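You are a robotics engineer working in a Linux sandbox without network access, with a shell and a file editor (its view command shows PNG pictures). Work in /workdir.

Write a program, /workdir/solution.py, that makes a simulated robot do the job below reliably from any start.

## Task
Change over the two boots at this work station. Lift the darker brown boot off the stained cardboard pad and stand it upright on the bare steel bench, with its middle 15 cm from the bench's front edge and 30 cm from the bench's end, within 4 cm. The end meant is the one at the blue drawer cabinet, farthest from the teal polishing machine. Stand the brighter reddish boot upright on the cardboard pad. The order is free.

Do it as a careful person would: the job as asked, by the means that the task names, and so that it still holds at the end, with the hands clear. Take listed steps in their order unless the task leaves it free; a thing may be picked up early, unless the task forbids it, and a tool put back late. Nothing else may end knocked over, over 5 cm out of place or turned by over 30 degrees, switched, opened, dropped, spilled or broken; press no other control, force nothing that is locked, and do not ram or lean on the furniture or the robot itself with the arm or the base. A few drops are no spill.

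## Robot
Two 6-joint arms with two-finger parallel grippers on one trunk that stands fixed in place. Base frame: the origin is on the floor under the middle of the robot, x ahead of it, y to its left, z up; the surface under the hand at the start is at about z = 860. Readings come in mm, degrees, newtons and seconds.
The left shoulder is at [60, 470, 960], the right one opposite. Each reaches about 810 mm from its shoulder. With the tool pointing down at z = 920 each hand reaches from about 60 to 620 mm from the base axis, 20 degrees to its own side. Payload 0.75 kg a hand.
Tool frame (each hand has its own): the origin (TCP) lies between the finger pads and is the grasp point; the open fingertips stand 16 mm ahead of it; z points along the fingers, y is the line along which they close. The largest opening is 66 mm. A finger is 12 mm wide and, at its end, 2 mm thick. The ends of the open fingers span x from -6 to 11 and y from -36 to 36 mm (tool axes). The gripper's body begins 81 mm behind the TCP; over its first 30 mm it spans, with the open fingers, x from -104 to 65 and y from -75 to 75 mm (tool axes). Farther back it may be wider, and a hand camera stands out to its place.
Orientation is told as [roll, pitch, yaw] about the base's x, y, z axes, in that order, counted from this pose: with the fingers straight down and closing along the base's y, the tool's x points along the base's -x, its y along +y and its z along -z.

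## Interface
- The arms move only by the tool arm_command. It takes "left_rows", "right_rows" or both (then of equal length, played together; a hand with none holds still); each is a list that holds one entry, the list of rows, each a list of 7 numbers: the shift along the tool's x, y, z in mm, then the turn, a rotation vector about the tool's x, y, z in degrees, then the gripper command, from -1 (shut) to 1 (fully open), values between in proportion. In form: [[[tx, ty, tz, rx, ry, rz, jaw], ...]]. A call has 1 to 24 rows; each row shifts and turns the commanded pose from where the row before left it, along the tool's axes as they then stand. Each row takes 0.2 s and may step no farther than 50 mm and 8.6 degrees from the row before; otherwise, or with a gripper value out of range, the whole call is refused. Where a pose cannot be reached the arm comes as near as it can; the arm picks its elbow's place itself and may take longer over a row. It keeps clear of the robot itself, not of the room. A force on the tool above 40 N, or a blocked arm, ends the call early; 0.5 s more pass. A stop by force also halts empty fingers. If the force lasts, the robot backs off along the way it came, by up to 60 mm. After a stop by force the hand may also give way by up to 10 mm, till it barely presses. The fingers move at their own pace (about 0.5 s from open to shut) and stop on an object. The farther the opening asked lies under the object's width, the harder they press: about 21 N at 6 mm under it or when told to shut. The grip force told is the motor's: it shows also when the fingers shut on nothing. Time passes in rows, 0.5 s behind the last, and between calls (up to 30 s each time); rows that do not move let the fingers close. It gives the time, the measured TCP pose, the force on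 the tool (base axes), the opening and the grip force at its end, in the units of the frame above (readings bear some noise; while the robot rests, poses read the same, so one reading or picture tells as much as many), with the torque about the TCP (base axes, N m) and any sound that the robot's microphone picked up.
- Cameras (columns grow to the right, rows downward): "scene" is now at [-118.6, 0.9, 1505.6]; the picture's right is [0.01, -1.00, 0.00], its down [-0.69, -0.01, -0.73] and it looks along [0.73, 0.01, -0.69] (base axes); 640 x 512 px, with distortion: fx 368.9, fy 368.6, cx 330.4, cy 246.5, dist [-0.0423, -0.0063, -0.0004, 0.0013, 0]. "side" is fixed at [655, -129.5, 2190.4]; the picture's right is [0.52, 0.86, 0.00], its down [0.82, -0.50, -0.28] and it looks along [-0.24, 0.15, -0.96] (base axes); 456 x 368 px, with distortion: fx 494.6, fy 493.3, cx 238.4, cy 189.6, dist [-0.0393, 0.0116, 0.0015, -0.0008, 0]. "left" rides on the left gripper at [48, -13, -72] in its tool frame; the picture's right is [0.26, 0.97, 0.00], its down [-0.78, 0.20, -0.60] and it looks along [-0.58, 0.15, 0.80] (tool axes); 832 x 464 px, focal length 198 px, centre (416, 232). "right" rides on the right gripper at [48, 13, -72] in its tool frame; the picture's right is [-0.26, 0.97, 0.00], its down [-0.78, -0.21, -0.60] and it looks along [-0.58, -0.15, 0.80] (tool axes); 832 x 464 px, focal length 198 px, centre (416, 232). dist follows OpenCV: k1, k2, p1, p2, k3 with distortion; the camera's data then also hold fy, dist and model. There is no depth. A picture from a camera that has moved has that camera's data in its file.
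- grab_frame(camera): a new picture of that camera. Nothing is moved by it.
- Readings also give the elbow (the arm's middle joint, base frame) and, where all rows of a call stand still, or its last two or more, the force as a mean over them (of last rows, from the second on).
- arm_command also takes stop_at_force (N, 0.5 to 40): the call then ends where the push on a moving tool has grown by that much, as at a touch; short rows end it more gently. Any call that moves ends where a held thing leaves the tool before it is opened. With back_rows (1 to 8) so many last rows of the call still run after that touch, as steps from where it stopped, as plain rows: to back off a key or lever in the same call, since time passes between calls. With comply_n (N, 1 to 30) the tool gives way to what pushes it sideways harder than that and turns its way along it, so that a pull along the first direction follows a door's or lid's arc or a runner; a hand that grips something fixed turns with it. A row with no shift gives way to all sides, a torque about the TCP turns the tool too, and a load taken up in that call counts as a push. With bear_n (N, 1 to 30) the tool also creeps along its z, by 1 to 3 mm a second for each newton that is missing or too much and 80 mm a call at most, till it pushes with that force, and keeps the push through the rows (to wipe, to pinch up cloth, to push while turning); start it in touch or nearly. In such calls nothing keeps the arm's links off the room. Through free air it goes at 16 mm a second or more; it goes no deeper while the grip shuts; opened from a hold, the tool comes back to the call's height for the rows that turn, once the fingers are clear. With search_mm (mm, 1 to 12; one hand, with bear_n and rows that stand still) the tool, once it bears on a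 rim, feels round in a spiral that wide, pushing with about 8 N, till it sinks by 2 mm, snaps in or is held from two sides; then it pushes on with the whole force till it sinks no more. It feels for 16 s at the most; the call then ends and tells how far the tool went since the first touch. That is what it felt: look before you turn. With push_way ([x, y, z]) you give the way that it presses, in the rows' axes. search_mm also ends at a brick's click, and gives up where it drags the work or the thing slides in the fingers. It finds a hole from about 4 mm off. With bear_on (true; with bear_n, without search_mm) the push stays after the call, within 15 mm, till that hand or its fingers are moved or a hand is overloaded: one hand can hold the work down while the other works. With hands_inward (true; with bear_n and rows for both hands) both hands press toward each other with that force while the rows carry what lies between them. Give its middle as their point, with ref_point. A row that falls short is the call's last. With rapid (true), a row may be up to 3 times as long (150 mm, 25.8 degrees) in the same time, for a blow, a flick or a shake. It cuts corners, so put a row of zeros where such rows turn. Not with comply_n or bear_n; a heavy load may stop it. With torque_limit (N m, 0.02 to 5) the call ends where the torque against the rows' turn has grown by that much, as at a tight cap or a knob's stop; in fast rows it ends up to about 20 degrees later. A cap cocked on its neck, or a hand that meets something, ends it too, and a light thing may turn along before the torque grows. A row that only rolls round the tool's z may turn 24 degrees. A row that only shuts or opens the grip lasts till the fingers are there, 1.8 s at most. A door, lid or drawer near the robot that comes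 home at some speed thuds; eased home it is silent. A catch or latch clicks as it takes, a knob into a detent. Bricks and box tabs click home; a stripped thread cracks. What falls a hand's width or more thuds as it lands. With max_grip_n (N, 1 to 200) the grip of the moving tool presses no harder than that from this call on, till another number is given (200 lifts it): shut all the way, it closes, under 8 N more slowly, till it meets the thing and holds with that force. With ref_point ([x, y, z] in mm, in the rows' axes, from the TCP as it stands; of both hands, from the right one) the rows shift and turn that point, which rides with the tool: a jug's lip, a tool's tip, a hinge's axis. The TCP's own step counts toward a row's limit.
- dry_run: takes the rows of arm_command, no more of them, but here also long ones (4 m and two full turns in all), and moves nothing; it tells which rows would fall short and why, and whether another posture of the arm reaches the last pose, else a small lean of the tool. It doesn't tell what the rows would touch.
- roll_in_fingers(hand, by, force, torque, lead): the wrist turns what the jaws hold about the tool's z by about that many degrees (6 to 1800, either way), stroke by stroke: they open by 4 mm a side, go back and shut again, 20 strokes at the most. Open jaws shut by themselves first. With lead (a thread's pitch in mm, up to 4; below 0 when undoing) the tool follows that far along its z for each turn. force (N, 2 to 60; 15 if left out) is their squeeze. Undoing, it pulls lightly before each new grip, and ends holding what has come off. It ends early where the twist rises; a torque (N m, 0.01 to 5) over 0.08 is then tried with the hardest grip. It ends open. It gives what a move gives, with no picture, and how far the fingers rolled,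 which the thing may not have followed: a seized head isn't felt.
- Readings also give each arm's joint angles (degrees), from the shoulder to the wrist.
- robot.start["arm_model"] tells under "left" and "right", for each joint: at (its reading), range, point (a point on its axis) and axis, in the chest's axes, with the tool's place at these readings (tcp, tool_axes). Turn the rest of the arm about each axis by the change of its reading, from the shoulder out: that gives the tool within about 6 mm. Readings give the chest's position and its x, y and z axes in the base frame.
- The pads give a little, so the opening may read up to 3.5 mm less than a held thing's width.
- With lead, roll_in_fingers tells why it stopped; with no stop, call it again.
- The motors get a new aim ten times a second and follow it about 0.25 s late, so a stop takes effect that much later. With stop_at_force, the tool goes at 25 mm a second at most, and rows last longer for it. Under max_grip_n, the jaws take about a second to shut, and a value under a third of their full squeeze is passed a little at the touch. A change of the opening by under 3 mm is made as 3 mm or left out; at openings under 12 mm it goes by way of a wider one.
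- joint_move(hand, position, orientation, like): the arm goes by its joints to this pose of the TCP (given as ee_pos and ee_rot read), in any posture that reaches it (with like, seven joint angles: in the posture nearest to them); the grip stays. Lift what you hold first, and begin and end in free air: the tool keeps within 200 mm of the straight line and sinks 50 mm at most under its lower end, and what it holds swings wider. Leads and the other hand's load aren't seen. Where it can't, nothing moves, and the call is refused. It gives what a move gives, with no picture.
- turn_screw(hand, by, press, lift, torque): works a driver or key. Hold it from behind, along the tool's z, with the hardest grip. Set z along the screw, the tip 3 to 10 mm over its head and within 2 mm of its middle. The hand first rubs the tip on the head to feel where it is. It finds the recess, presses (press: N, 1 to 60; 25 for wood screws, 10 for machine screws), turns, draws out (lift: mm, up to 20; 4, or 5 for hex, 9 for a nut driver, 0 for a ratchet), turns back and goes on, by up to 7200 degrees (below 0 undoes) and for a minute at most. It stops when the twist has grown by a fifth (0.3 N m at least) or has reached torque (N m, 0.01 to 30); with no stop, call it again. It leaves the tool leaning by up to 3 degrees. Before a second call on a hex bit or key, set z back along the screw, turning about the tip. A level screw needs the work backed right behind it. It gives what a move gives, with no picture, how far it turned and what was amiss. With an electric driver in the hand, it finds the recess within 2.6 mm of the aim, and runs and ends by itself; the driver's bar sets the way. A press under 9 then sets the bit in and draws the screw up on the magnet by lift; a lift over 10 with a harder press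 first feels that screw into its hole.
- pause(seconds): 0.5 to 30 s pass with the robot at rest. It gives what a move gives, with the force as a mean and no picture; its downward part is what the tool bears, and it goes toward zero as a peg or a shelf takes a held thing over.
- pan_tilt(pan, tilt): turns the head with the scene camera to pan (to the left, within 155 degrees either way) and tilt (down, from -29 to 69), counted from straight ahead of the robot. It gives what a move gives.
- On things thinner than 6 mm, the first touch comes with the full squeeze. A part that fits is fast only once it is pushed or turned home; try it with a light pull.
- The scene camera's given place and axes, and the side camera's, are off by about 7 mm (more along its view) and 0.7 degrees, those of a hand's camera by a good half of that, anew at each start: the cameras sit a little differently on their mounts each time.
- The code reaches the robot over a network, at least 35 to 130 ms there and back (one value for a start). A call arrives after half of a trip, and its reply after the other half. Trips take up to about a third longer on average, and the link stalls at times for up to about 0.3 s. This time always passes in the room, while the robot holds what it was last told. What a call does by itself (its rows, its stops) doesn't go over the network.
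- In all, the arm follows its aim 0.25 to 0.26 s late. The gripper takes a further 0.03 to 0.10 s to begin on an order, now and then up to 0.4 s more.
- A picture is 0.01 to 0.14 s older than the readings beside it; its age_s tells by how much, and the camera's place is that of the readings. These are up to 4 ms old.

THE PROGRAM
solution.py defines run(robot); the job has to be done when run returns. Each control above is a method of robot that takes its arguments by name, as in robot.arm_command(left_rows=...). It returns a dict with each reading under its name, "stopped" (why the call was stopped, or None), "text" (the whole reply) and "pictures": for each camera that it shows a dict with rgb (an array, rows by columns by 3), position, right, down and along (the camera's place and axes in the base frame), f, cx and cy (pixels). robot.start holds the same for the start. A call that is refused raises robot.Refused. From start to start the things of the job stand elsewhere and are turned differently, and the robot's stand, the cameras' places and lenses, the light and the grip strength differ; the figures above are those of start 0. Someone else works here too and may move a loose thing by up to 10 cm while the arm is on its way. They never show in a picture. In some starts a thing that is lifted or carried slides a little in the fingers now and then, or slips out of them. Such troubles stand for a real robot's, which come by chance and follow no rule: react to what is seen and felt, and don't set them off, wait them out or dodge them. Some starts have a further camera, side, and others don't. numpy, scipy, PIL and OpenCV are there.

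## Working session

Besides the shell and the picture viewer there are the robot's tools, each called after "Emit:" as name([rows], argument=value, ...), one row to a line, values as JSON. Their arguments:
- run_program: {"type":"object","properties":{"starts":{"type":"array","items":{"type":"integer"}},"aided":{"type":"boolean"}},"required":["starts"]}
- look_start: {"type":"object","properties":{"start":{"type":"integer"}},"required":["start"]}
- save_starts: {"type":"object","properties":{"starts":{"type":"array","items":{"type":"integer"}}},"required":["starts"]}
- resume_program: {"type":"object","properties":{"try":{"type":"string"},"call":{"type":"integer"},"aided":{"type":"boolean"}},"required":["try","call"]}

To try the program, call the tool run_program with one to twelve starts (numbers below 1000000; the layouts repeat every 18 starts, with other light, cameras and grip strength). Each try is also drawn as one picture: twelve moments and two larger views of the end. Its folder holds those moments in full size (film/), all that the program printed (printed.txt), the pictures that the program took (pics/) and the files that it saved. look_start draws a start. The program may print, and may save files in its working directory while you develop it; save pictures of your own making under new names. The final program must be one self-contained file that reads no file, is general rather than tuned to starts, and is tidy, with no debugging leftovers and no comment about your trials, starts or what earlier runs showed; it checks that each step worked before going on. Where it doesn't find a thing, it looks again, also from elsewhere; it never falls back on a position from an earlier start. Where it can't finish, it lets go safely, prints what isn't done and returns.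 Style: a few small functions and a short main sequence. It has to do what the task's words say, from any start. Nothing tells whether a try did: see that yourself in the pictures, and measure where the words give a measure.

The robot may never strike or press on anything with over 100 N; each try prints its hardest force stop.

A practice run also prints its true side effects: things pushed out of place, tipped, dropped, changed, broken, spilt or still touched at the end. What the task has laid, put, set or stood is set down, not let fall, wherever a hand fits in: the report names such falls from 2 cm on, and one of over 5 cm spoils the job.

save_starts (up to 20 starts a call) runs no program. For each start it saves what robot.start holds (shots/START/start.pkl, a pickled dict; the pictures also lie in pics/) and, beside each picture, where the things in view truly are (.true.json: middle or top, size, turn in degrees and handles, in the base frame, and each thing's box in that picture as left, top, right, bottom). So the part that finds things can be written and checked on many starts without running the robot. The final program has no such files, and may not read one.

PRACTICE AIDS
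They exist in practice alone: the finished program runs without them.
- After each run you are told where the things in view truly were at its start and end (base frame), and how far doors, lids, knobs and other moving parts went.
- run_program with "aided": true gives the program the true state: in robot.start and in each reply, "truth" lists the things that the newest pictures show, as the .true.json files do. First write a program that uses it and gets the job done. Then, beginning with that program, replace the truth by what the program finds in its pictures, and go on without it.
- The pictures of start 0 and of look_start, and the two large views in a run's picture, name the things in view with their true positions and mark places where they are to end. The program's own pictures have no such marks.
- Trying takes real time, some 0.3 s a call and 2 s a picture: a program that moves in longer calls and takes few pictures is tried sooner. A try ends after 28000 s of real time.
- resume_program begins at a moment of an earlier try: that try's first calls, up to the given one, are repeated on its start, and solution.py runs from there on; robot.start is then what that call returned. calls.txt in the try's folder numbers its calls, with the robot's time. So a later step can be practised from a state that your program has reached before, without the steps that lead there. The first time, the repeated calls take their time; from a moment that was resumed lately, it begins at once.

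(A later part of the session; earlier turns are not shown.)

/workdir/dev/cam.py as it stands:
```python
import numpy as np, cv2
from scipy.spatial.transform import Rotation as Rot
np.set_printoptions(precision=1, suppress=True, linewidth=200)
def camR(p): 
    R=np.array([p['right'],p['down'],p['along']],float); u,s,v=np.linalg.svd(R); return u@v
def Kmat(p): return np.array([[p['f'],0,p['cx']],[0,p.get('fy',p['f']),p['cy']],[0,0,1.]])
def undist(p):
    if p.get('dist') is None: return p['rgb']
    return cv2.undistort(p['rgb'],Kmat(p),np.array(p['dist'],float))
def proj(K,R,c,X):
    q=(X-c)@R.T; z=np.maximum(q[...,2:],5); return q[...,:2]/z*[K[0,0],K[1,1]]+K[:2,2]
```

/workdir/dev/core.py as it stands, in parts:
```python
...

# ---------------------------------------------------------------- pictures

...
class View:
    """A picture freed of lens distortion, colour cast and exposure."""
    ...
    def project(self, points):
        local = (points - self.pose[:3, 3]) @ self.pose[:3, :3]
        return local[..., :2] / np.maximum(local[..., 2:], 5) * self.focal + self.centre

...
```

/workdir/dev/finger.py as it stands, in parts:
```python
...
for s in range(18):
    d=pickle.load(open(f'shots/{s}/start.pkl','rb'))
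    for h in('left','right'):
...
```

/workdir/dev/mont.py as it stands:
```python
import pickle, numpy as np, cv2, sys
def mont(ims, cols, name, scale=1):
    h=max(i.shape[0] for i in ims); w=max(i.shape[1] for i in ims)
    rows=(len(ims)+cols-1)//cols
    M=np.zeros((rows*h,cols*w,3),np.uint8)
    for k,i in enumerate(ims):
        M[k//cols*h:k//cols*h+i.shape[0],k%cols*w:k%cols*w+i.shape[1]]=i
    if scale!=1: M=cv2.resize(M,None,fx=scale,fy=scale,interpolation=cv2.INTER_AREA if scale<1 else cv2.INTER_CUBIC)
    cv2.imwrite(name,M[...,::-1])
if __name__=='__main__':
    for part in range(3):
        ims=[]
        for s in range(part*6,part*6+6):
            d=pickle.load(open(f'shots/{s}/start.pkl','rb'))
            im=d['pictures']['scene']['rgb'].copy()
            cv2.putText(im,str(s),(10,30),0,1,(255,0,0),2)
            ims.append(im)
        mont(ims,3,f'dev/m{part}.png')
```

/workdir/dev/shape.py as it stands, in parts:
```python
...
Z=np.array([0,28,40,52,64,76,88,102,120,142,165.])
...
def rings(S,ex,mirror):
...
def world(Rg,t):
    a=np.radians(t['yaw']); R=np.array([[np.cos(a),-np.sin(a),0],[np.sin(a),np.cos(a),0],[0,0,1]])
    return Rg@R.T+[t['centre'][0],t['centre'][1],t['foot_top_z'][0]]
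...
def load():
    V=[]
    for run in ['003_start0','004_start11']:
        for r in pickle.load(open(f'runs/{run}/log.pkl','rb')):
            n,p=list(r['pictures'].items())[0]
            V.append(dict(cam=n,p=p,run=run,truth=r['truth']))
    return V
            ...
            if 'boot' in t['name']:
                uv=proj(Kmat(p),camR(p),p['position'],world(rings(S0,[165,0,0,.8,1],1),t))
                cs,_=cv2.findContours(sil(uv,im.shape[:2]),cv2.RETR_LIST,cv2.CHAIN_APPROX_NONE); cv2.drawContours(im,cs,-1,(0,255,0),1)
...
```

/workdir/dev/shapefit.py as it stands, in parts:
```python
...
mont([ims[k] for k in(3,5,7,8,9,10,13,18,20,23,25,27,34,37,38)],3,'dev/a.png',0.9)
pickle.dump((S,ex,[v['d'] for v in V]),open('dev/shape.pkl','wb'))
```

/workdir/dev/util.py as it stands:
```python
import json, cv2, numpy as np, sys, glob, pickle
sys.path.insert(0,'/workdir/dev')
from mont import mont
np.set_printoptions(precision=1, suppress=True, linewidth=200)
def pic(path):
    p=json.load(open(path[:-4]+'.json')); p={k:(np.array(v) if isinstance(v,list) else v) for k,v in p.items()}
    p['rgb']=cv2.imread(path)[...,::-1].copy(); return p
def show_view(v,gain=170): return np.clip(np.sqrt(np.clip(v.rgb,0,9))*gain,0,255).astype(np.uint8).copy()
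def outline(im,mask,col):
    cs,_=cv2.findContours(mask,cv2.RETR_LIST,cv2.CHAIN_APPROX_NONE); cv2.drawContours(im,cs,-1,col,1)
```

View /workdir/dev/a.png

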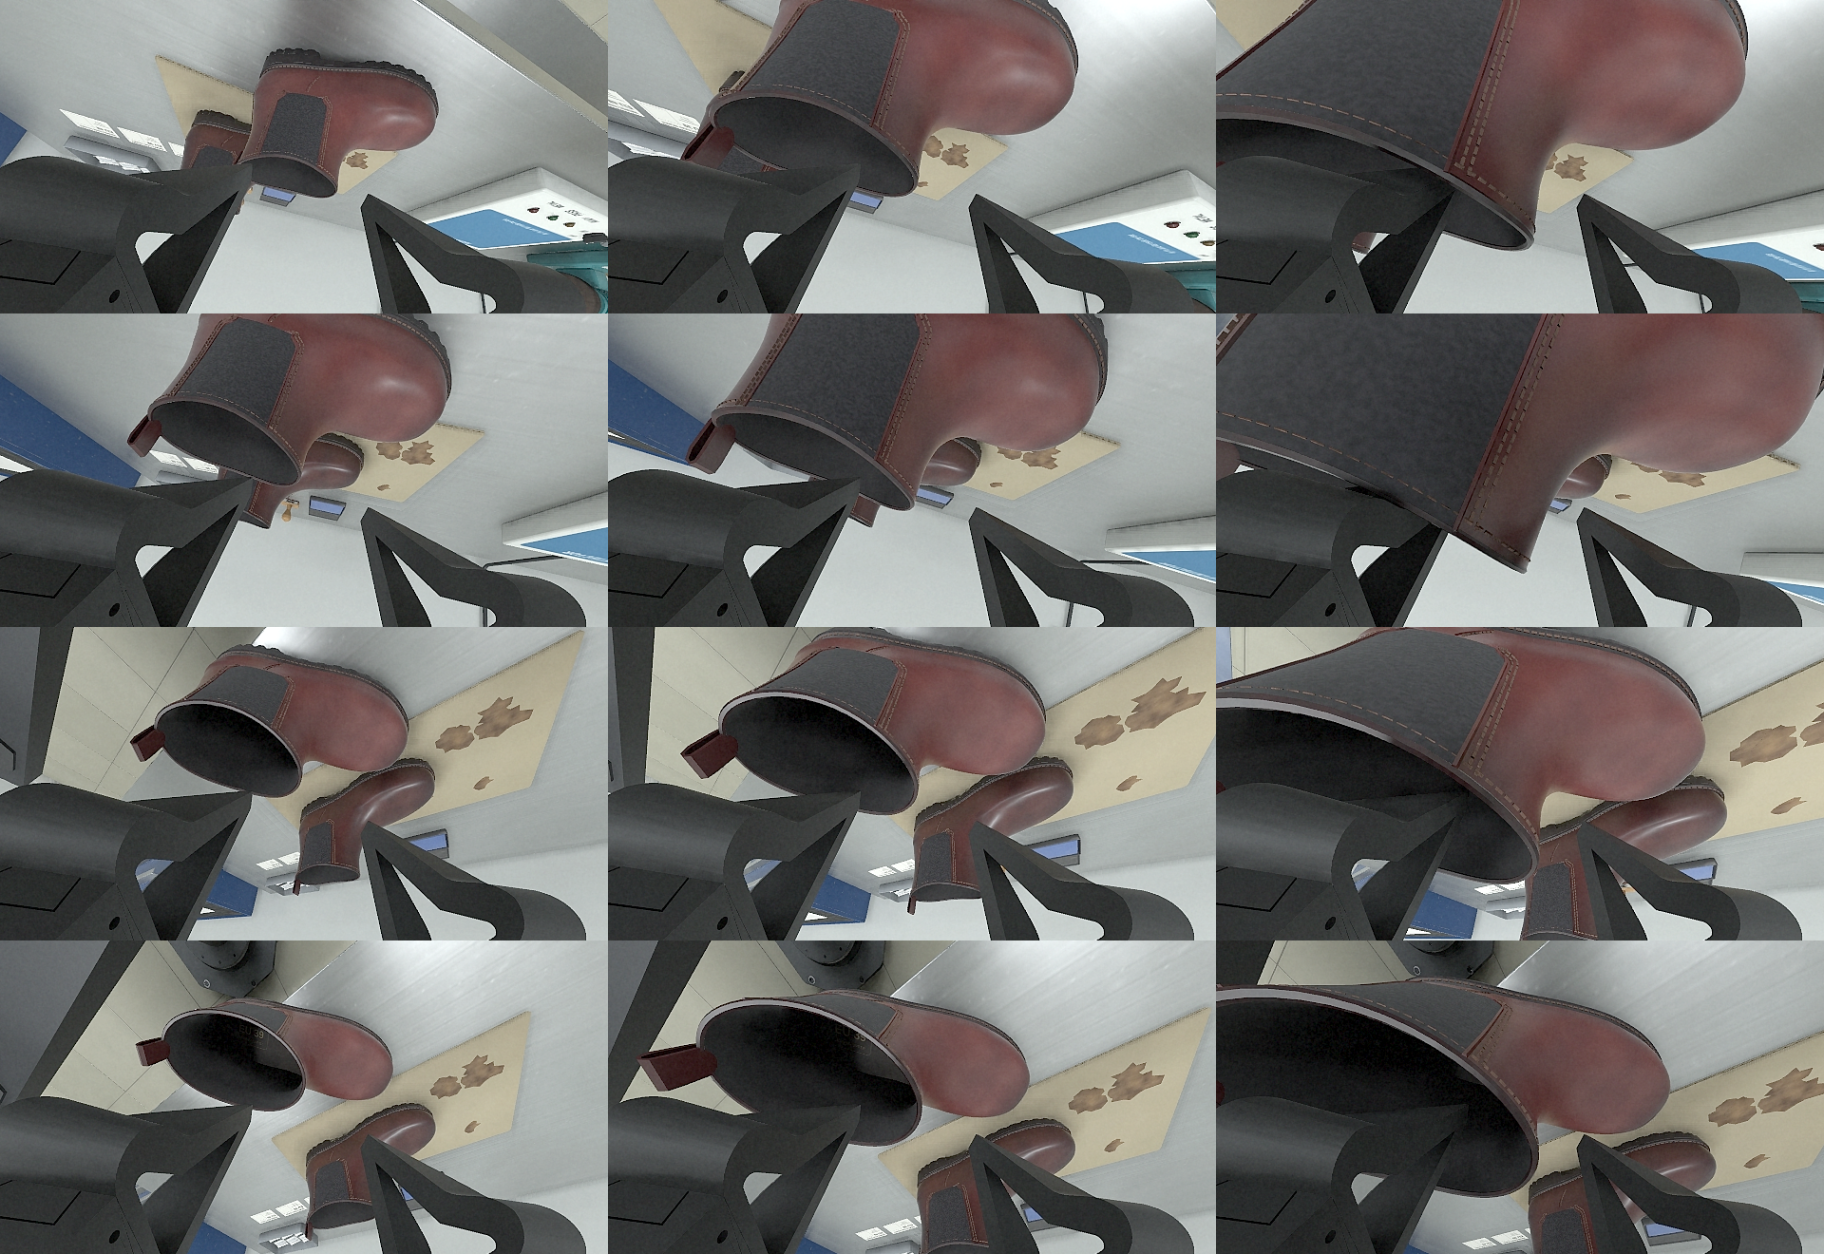

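```bash
cd /workdir; cat > dev/t5.py <<'E'
import sys; sys.path.insert(0,'dev')
from shape import *
S,ex,ds=pickle.load(open('dev/shape.pkl','rb')); V=load()
def P(v,d,X): return proj(Kmat(v['p']),camR(v['p'])@Rot.from_rotvec(d[3:],degrees=True).as_matrix().T,v['p']['position']+d[:3],X)
xs=np.arange(-135,40,1/3.); zs=np.arange(185,10,-1/3.); ims=[]
Rg=rings(S,ex,1); Rg[-1,:,2]=167
half=np.array([np.interp(xs,r[:21,0][::-1],abs(r[:21,1][::-1]-r[:,1].mean())) for r in Rg]); zz=np.r_[Z[:-1],167]
Y=np.array([np.interp(zs,zz,half[:,i]) for i in range(len(xs))]).T
for k,name,sg in ((7,'dark',1),(10,'dark',1),(38,'dark',1),(23,'dark',1),(37,'red',1),(5,'red',-1)):
    v=V[k]; t=[t for t in v['truth'] if name in t['name']][0]
    X=np.stack([xs[None]+0*Y,sg*Y,zs[:,None]+0*Y],-1); uv=P(v,ds[k],world(X,t)).astype(np.float32)
    im=cv2.remap(v['p']['rgb'],uv[...,0],uv[...,1],cv2.INTER_CUBIC); im=np.clip((im/255.)**.6*300,0,255).astype(np.uint8)
    for x in range(-120,40,20): cv2.line(im,((x+135)*3,0),((x+135)*3,600),(0,120,0),1); cv2.putText(im,str(x),((x+135)*3,520),0,.4,(0,255,0))
    for z in range(20,185,20): cv2.line(im,(0,(185-z)*3),(600,(185-z)*3),(0,120,0),1); cv2.putText(im,str(z),(0,(185-z)*3),0,.4,(0,255,0))
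    ims.append(im)
mont(ims,3,'dev/a.png')
E
python3 dev/t5.py
```

```text
(no output)
```

View /workdir/dev/a.png

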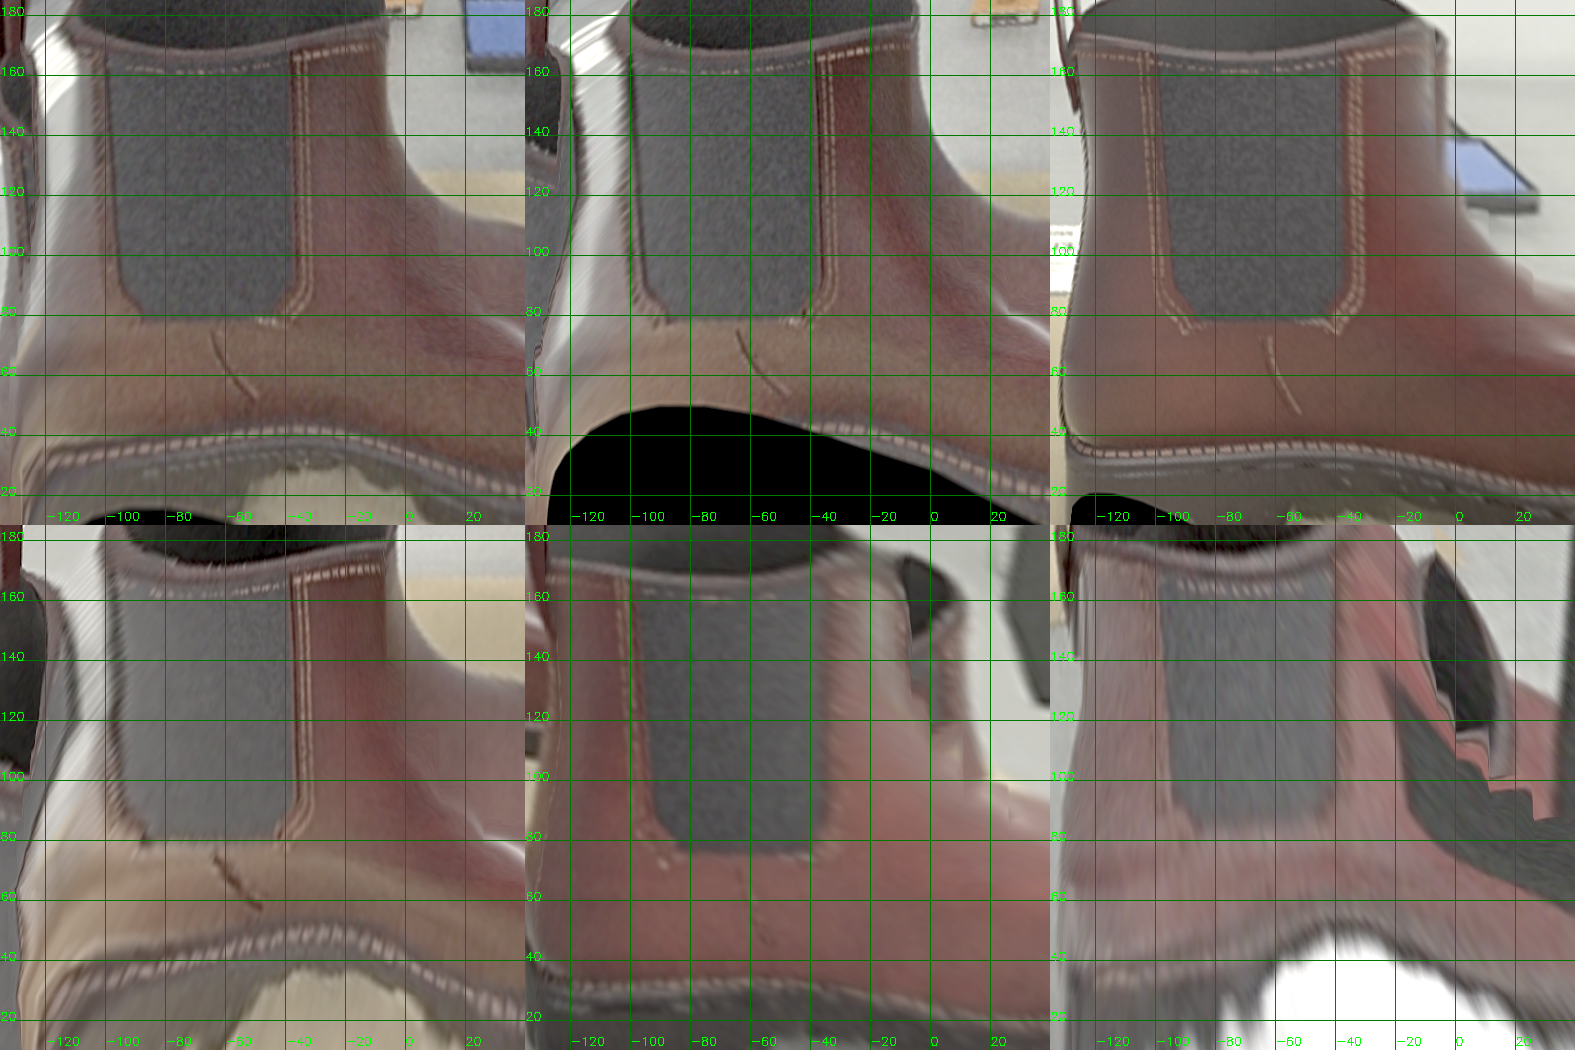

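Emit:
save_starts(starts=[18,19,20,21,22,23,24,25,26,27,28,29,30,31,32,33,34,35,36,37])

```text
shots/18: start.pkl, pics/000_scene.true.json, pics/000_right.true.json, pics/000_left.true.json, pics/000_side.true.json
shots/19: start.pkl, pics/000_scene.true.json, pics/000_right.true.json, pics/000_left.true.json, pics/000_side.true.json
shots/20: start.pkl, pics/000_scene.true.json, pics/000_right.true.json, pics/000_left.true.json, pics/000_side.true.json
shots/21: start.pkl, pics/000_scene.true.json, pics/000_right.true.json, pics/000_left.true.json, pics/000_side.true.json
shots/22: start.pkl, pics/000_scene.true.json, pics/000_right.true.json, pics/000_left.true.json, pics/000_side.true.json
shots/23: start.pkl, pics/000_scene.true.json, pics/000_right.true.json, pics/000_left.true.json, pics/000_side.true.json
shots/24: start.pkl, pics/000_scene.true.json, pics/000_right.true.json, pics/000_left.true.json, pics/000_side.true.json
shots/25: start.pkl, pics/000_scene.true.json, pics/000_right.true.json, pics/000_left.true.json, pics/000_side.true.json
shots/26: start.pkl, pics/000_scene.true.json, pics/000_right.true.json, pics/000_left.true.json, pics/000_side.true.json
shots/27: start.pkl, pics/000_scene.true.json, pics/000_right.true.json, pics/000_left.true.json, pics/000_side.true.json
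shots/28: start.pkl, pics/000_scene.true.json, pics/000_right.true.json, pics/000_left.true.json, pics/000_side.true.json
shots/29: start.pkl, pics/000_scene.true.json, pics/000_right.true.json, pics/000_left.true.json, pics/000_side.true.json
shots/30: start.pkl, pics/000_scene.true.json, pics/000_right.true.json, pics/000_left.true.json, pics/000_side.true.json
shots/31: start.pkl, pics/000_scene.true.json, pics/000_right.true.json, pics/000_left.true.json, pics/000_side.true.json
shots/32: start.pkl, pics/000_scene.true.json, pics/000_right.true.json, pics/000_left.true.json, pics/000_side.true.json
shots/33: start.pkl, pics/000_scene.true.json, pics/000_right.true.json, pics/000_left.true.json, pics/000_side.true.json
shots/34: start.pkl, pics/000_scene.true.json, pics/000_right.true.json, pics/000_left.true.json, pics/000_side.true.json
shots/35: start.pkl, pics/000_scene.true.json, pics/000_right.true.json, pics/000_left.true.json, pics/000_side.true.json
shots/36: start.pkl, pics/000_scene.true.json, pics/000_right.true.json, pics/000_left.true.json, pics/000_side.true.json
shots/37: start.pkl, pics/000_scene.true.json, pics/000_right.true.json, pics/000_left.true.json, pics/000_side.true.json
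```

```bash
cd /workdir; cat > dev/t6.py <<'E'
from util import *; from core import *
ims=[]
for s in range(0,36,3):
    s+=s//3%3
    d=pickle.load(open(f'shots/{s}/start.pkl','rb')); v=View(d['pictures']['scene'])
    xs=np.arange(800,200,-2.); ys=np.arange(200,-700,-2.)
    X=np.stack([xs[:,None]+0*ys,0*xs[:,None]+ys,np.full((len(xs),len(ys)),860.)],-1); uv=v.project(X).astype(np.float32)
    im=np.clip(cv2.remap(v.rgb,uv[...,0],uv[...,1],cv2.INTER_LINEAR)*200,0,255).astype(np.uint8)
    pad=[t for t in json.load(open(f'shots/{s}/pics/000_scene.true.json'))['things'] if 'pad' in t['name'] and 'card' in t['name']][0]['centre']
    cv2.circle(im,(int((200-(pad[1]-680))/2),int((800-(pad[0]-290))/2)),3,(255,0,0),1)
    cv2.putText(im,str(s),(5,20),0,.6,(255,0,0),2); ims.append(im)
mont(ims,4,'dev/a.png')
E
python3 dev/t6.py
```

```text
(no output)
```

View /workdir/dev/a.png

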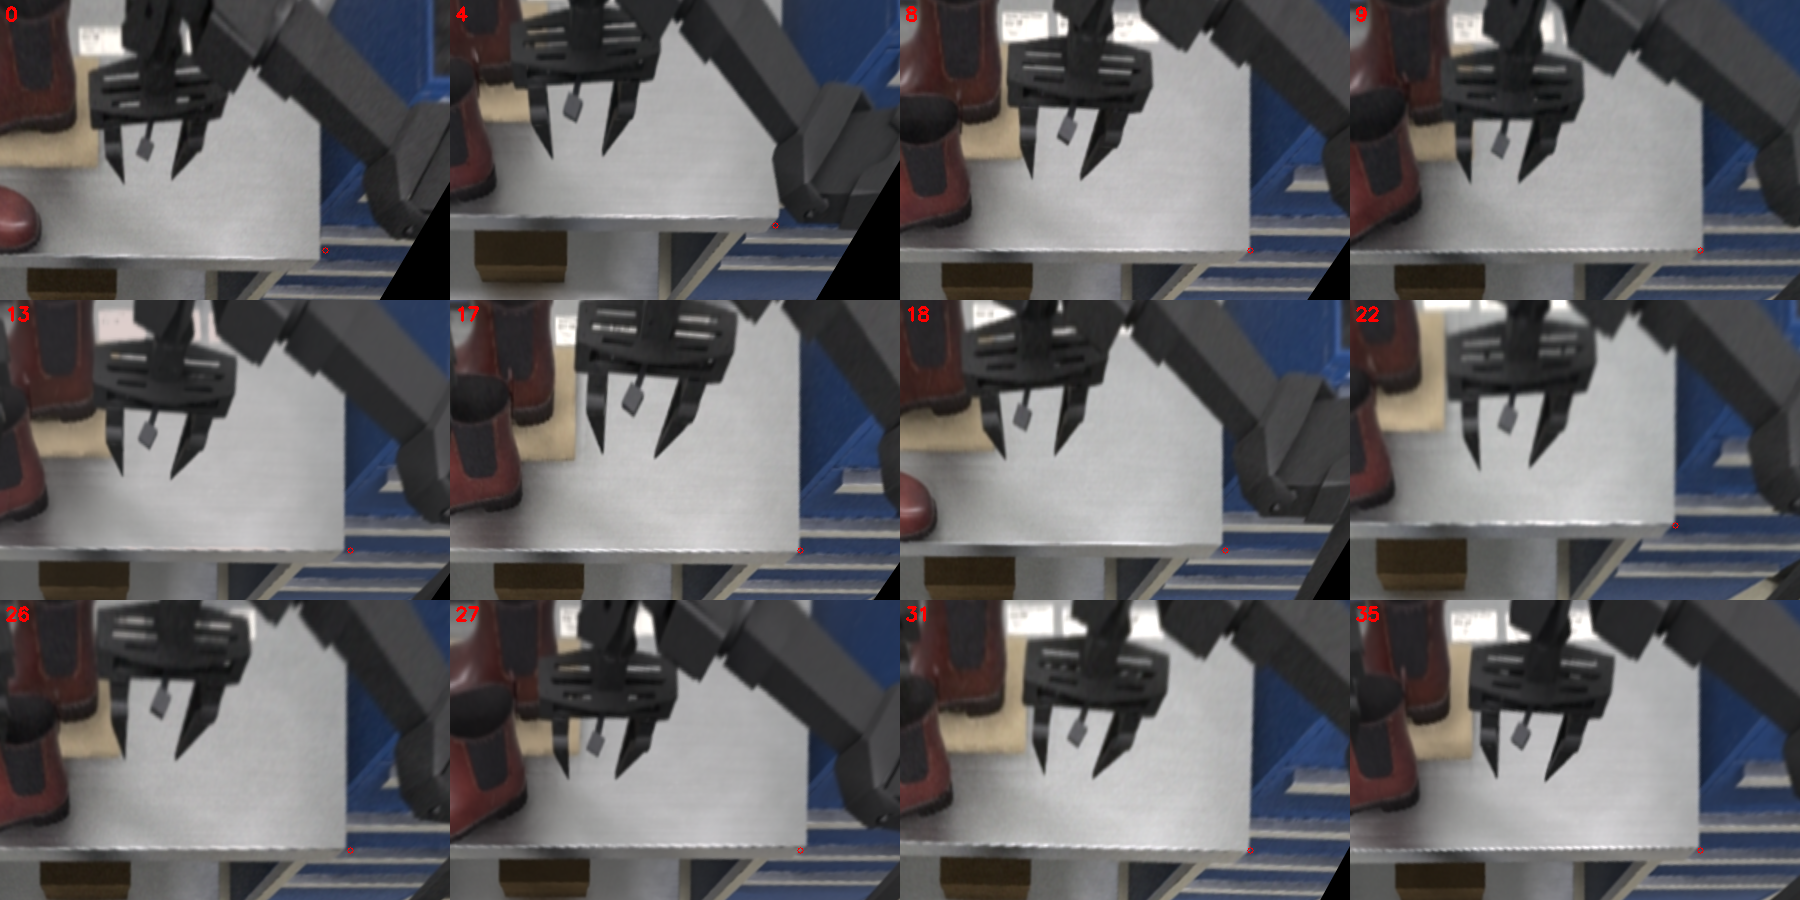

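```bash
cd /workdir && ls -la . dev runs && cat dev/core.py
```

```text
.:
total 44
drwxr-xr-x  7 agent agent  4096 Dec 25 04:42 .
drwxr-xr-x 22 root  root   4096 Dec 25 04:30 ..
drwxr-xr-x  2 agent agent  4096 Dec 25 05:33 dev
drwxr-xr-x  2 agent agent  4096 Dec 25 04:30 pics
drwxr-xr-x  7 agent agent  4096 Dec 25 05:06 runs
drwxr-xr-x 40 agent agent  4096 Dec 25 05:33 shots
-rw-r--r--  1 agent agent 12940 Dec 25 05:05 solution.py
drwxr-xr-x  3 agent agent  4096 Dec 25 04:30 start0

dev:
total 12652
drwxr-xr-x 2 agent agent    4096 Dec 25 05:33 .
drwxr-xr-x 7 agent agent    4096 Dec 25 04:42 ..
-rw-r--r-- 1 agent agent 1775384 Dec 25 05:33 a.png
-rw-r--r-- 1 agent agent 2414044 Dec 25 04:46 b.png
-rw-r--r-- 1 agent agent 1169159 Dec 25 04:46 c.png
-rw-r--r-- 1 agent agent     572 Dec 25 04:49 cam.py
-rw-r--r-- 1 agent agent   10181 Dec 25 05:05 core.py
-rw-r--r-- 1 agent agent     909 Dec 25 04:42 e1.py
-rw-r--r-- 1 agent agent    1131 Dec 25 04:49 e2.py
-rw-r--r-- 1 agent agent    2696 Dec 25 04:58 e3.py
-rw-r--r-- 1 agent agent    2759 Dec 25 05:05 e4.py
-rw-r--r-- 1 agent agent    3160 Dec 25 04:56 finger.py
-rw-r--r-- 1 agent agent    2007 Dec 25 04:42 lib0.py
-rw-r--r-- 1 agent agent 2390391 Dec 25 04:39 m0.png
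-rw-r--r-- 1 agent agent 2644087 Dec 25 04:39 m1.png
-rw-r--r-- 1 agent agent 2450247 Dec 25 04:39 m2.png
-rw-r--r-- 1 agent agent     816 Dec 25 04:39 mont.py
-rw-r--r-- 1 agent agent    3799 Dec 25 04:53 shape.pkl
-rw-r--r-- 1 agent agent    2338 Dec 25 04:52 shape.py
-rw-r--r-- 1 agent agent    6233 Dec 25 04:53 shapefit.py
-rw-r--r-- 1 agent agent     850 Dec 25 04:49 t1.py
-rw-r--r-- 1 agent agent     875 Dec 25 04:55 t2.py
-rw-r--r-- 1 agent agent    1150 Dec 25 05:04 t3.py
-rw-r--r-- 1 agent agent     288 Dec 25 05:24 t4.py
-rw-r--r-- 1 agent agent    1230 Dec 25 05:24 t5.py
-rw-r--r-- 1 agent agent     768 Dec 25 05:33 t6.py
-rw-r--r-- 1 agent agent     586 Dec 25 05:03 util.py

runs:
total 28
drwxr-xr-x 7 agent agent 4096 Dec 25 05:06 .
drwxr-xr-x 7 agent agent 4096 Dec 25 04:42 ..
drwxr-xr-x 3 agent agent 4096 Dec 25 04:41 002_start9
drwxr-xr-x 4 agent agent 4096 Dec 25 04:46 003_start0
drwxr-xr-x 4 agent agent 4096 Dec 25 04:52 004_start11
drwxr-xr-x 4 agent agent 4096 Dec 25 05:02 005_start3
drwxr-xr-x 4 agent agent 4096 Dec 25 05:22 006_start4
"""Changes over two boots: the dark one to its place on the bench, the reddish one onto the pad.

Lengths are in mm and angles in degrees; a pose is a 4 x 4 matrix in the base frame.
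"""
from collections import namedtuple
from itertools import product

import cv2
import numpy as np
from scipy.ndimage import map_coordinates
from scipy.spatial.transform import Rotation

BENCH_Z = 860
PAD_Z = BENCH_Z + 4

# The boot's frame: origin under its middle, x to the toe, z up.
# Level cuts through it: height, back, front, half width at the back and at the front.
BOOT_CUTS = np.array([
    [0, -129, 125, 38, 52], [28, -132, 133, 42, 51], [40, -132, 130, 42, 48],
    [52, -133, 125, 41, 48], [64, -133, 103, 40, 43], [76, -130, 46, 39, 39],
    [88, -128, 26, 39, 39], [102, -125, 12, 38, 39], [120, -124, 0, 38, 39],
    [142, -125, -6, 38, 39], [167, -129, -6, 38, 38]], float)
# The front of the shaft is pinched: it lies about over the centre of mass.
GRIP = np.array([-8.0, 0.0, 157.0])

Model = namedtuple('Model', 'parts points')  # convex pieces, and points on the surface


# ---------------------------------------------------------------- geometry

def frame(position=(0, 0, 0), turn=(0, 0, 0)):
    pose = np.eye(4)
    pose[:3, :3] = Rotation.from_rotvec(turn, degrees=True).as_matrix()
    pose[:3, 3] = position
    return pose


def upright(x, y, z, yaw):
    return frame((x, y, z), (0, 0, yaw))


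def transform(pose, points):
    return np.asarray(points) @ pose[:3, :3].T + pose[:3, 3]


def turn_of(pose):
    return Rotation.from_matrix(pose[:3, :3]).as_rotvec(degrees=True)


def yaw_of(pose):
    return np.degrees(np.arctan2(pose[1, 0], pose[0, 0]))


def wrap(angle, period=360):
    return (angle + period / 2) % period - period / 2


def between(a, b, shares):
    return np.concatenate([a + (b - a) * share for share in shares])


def box(low, high):
    return np.array(list(product(*zip(low, high))), float)


def boot_model():
    angle = np.linspace(0, 2 * np.pi, 40, endpoint=False)
    rings = []
    for z, back, front, back_width, front_width in BOOT_CUTS:
        roundness = 0.6 + 0.33 * min(1, z / 120)
        c, s = (np.sign(v) * abs(v) ** roundness for v in (np.cos(angle), np.sin(angle)))
        u = (c + 1) / 2
        rings.append(np.stack([back + (front - back) * u,
                               s * (back_width + (front_width - back_width) * u), z + 0 * u], 1))
    rings[-1][:, 2] += 2 * c + 6.3 * c ** 2  # the rim rises at the front and back
    pairs = list(zip(rings, rings[1:]))
    tab = box((-134, -8, 160), (-129, 8, 196))
    return Model([np.vstack(pair) for pair in pairs] + [tab],
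                 np.vstack([between(a, b, (0, 0.5)) for a, b in pairs]
                           + [rings[-1], between(tab[::2], tab[1::2], (0.4, 0.6, 0.8, 1))]))


def fingertip_model():
    tip = np.array([[-2.6, 33.1, 16], [7.1, 33.1, 16], [7.1, 34.6, 16], [-2.6, 34.6, 16]])
    root = np.array([[-13.2, 35.8, -15], [13.2, 35.8, -15], [13.2, 48.6, -15], [-13.2, 48.6, -15]])
    part = np.vstack([tip, root])
    points = np.vstack([between(tip, root, np.linspace(0, 0.85, 12)),
                        between(tip, np.roll(tip, 1, 0), (0.25, 0.5, 0.75))])
    mirror = [1, -1, 1]
    return Model([part, part * mirror], np.vstack([points, points * mirror]))


BOOT = boot_model()
FINGERTIPS = fingertip_model()


# ---------------------------------------------------------------- pictures

def sample(image, pixels):
    return map_coordinates(image, [pixels[..., 1], pixels[..., 0]], order=1)


def camera_pose(picture):
    pose = frame(picture['position'])
    pose[:3, :3] = Rotation.from_matrix(
        np.array([picture['right'], picture['down'], picture['along']]).T).as_matrix()
    return pose


class View:
    """A picture freed of lens distortion, colour cast and exposure."""

    def __init__(self, picture):
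        self.pose = camera_pose(picture)
        self.focal = np.array([picture['f'], picture.get('fy') or picture['f']])
        self.centre = np.array([picture['cx'], picture['cy']])
        rgb = np.ascontiguousarray(picture['rgb'])
        if picture.get('dist') is not None:
            lens = np.diag([*self.focal, 1.0])
            lens[:2, 2] = self.centre
            rgb = cv2.undistort(rgb, lens, np.array(picture['dist'], float))
        green = rgb[..., 1]
        low, high = np.percentile(green, [65, 95])
        white = np.median(rgb[(green >= low) & (green <= high)], axis=0)
        self.rgb = cv2.GaussianBlur((rgb / white).astype(np.float32), (0, 0), 0.7)
        self.light = np.clip(self.rgb[..., 1], 0.1, 0.55)

    def project(self, points):
        local = (points - self.pose[:3, 3]) @ self.pose[:3, :3]
        return local[..., :2] / np.maximum(local[..., 2:], 5) * self.focal + self.centre

    def cover(self, parts, pose=np.eye(4), margin=0):
        """The pixels that these convex pieces cover."""
        mask = np.zeros(self.light.shape, np.uint8)
        for part in parts:
            corners = np.round(16 * self.project(transform(pose, part))).astype(np.int32)
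            cv2.fillConvexPoly(mask, cv2.convexHull(corners), 1, shift=4)
        return cv2.dilate(mask, np.ones((2 * margin + 1,) * 2, np.uint8))


def match_outline(view, model, pose, free, reach):
    """Pairs the model's outline with dark-to-light edges of the picture.

    Gives the model's points, their edges, the outward normals and the number of points tried.
    """
    mask = cv2.GaussianBlur(view.cover(model.parts, pose).astype(np.float32), (0, 0), 1.2)
    pixels = view.project(transform(pose, model.points))
    visible = (sample(mask, pixels) < 0.78) & (sample(free, pixels) > 0.99)
    points, pixels = model.points[visible], pixels[visible]
    normals = np.stack([sample(mask, pixels - d) - sample(mask, pixels + d) for d in np.eye(2)], 1)
    normals /= np.linalg.norm(normals, axis=1, keepdims=True) + 1e-9
    offsets = np.arange(-reach, reach + 0.1, 0.25)
    line = pixels[:, None] + offsets[:, None] * normals[:, None]
    step = 1.25 * normals[:, None]
    rise = sample(view.light, line + step) - sample(view.light, line - step)
    rise *= sample(free, line) > 0.99
    best = rise.argmax(1)
    found = (rise.max(1) > 0.1) & (best > 0) & (best < len(offsets) - 1)
    edges = line[np.arange(len(best)), best]
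    return points[found], edges[found], normals[found], len(points)


def fit_outline(view, model, guess, pivot, spread, reaches, hidden=None):
    """Moves the model from the guess, about its pivot, till its outline lies on the picture's.

    spread is how far the guess may be off, in three shifts and three turns.
    Gives the pose and the share of the visible outline that fits.
    """
    free = np.zeros(view.light.shape, np.float32)
    free[3:-3, 3:-3] = 1
    if hidden is not None:
        free[hidden > 0] = 0

    def posed(change):
        return guess @ frame(pivot + change[:3] * spread[:3], change[3:] * spread[3:]) @ frame(-pivot)

    def misses(change):
        return ((view.project(transform(posed(change), points)) - edges) * normals).sum(1)

    change, spread = np.zeros(6), np.array(spread, float)
    for reach in reaches:
        points, edges, normals, tried = match_outline(view, model, posed(change), free, reach)
        for _ in range(4):
            miss = misses(change)
            slope = np.stack([(misses(change + d) - miss) * 1e3 for d in np.eye(6) / 1e3], 1)
            scale = max(1, reach / 4)
            weighted = slope.T / (scale ** 2 + miss ** 2)
            change -= np.linalg.solve(weighted @ slope + np.eye(6), weighted @ miss + change)
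    return posed(change), np.sum(abs(misses(change)) < 1.5) / max(tried, 30)


# ---------------------------------------------------------------- arms

def tool_pose(reading, hand):
    pose = frame(reading[hand + '_ee_pos'])
    pose[:3, :3] = Rotation.from_euler('xyz', reading[hand + '_ee_rot'], degrees=True).as_matrix()
    return pose @ frame(turn=(0, 180, 0))


def finger_parts():
    part = np.array([[-3, 33, 16], [7, 33, 16], [7, 35, 16], [-3, 35, 16],
                     [-22, 33, -60], [22, 33, -60], [19, 75, -45], [-22, 75, -45]], float)
    return [part, part * [1, -1, 1]]


class Arm:
    def __init__(self, robot, hand):
        self.robot, self.hand = robot, hand
        self.reading = robot.start
        self.aim = self.pose
        self.jaw = 1.0
        self.mount = np.linalg.inv(self.pose) @ camera_pose(robot.start['pictures'][hand])
        self.mount_error = np.eye(4)

    @property
    def pose(self):
        return tool_pose(self.reading, self.hand)

    def send(self, rows, **options):
        for first in range(0, len(rows), 24):
            self.reading = self.robot.arm_command(
                **{self.hand + '_rows': [rows[first:first + 24]]}, **options)
            if self.reading['stopped']:
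                self.aim = self.pose
                return False
        return True

    def move(self, *targets, step=40, turn_step=7, **options):
        rows = []
        for target in targets:
            shift = target[:3, 3] - self.aim[:3, 3]
            turn = turn_of(np.linalg.inv(self.aim) @ target)
            count = int(max(np.linalg.norm(shift) / step, np.linalg.norm(turn) / turn_step)) + 1
            for _ in range(count):
                row = np.r_[shift @ self.aim[:3, :3], turn] / count
                self.aim = self.aim @ frame(row[:3], row[3:])
                rows.append([*row.tolist(), self.jaw])
        return self.send(rows, **options)

    def grip(self, jaw):
        self.jaw = jaw
        return self.send([[0, 0, 0, 0, 0, 0, jaw]] * 2)

    def look(self):
        """The hand camera's view and the tool's pose at that moment."""
        view = View(self.robot.grab_frame(camera=self.hand)['pictures'][self.hand])
        tool = view.pose @ np.linalg.inv(self.mount)
        view.pose = tool @ self.mount_error @ self.mount
        return view, tool

    def calibrate(self):
        view, tool = self.look()
        seen, share = fit_outline(view, FINGERTIPS, tool, np.zeros(3), (5, 5, 5, 0, 0, 0), (20, 14, 9, 5, 3, 3))
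        self.mount_error = np.linalg.inv(seen) @ tool
        return share
```

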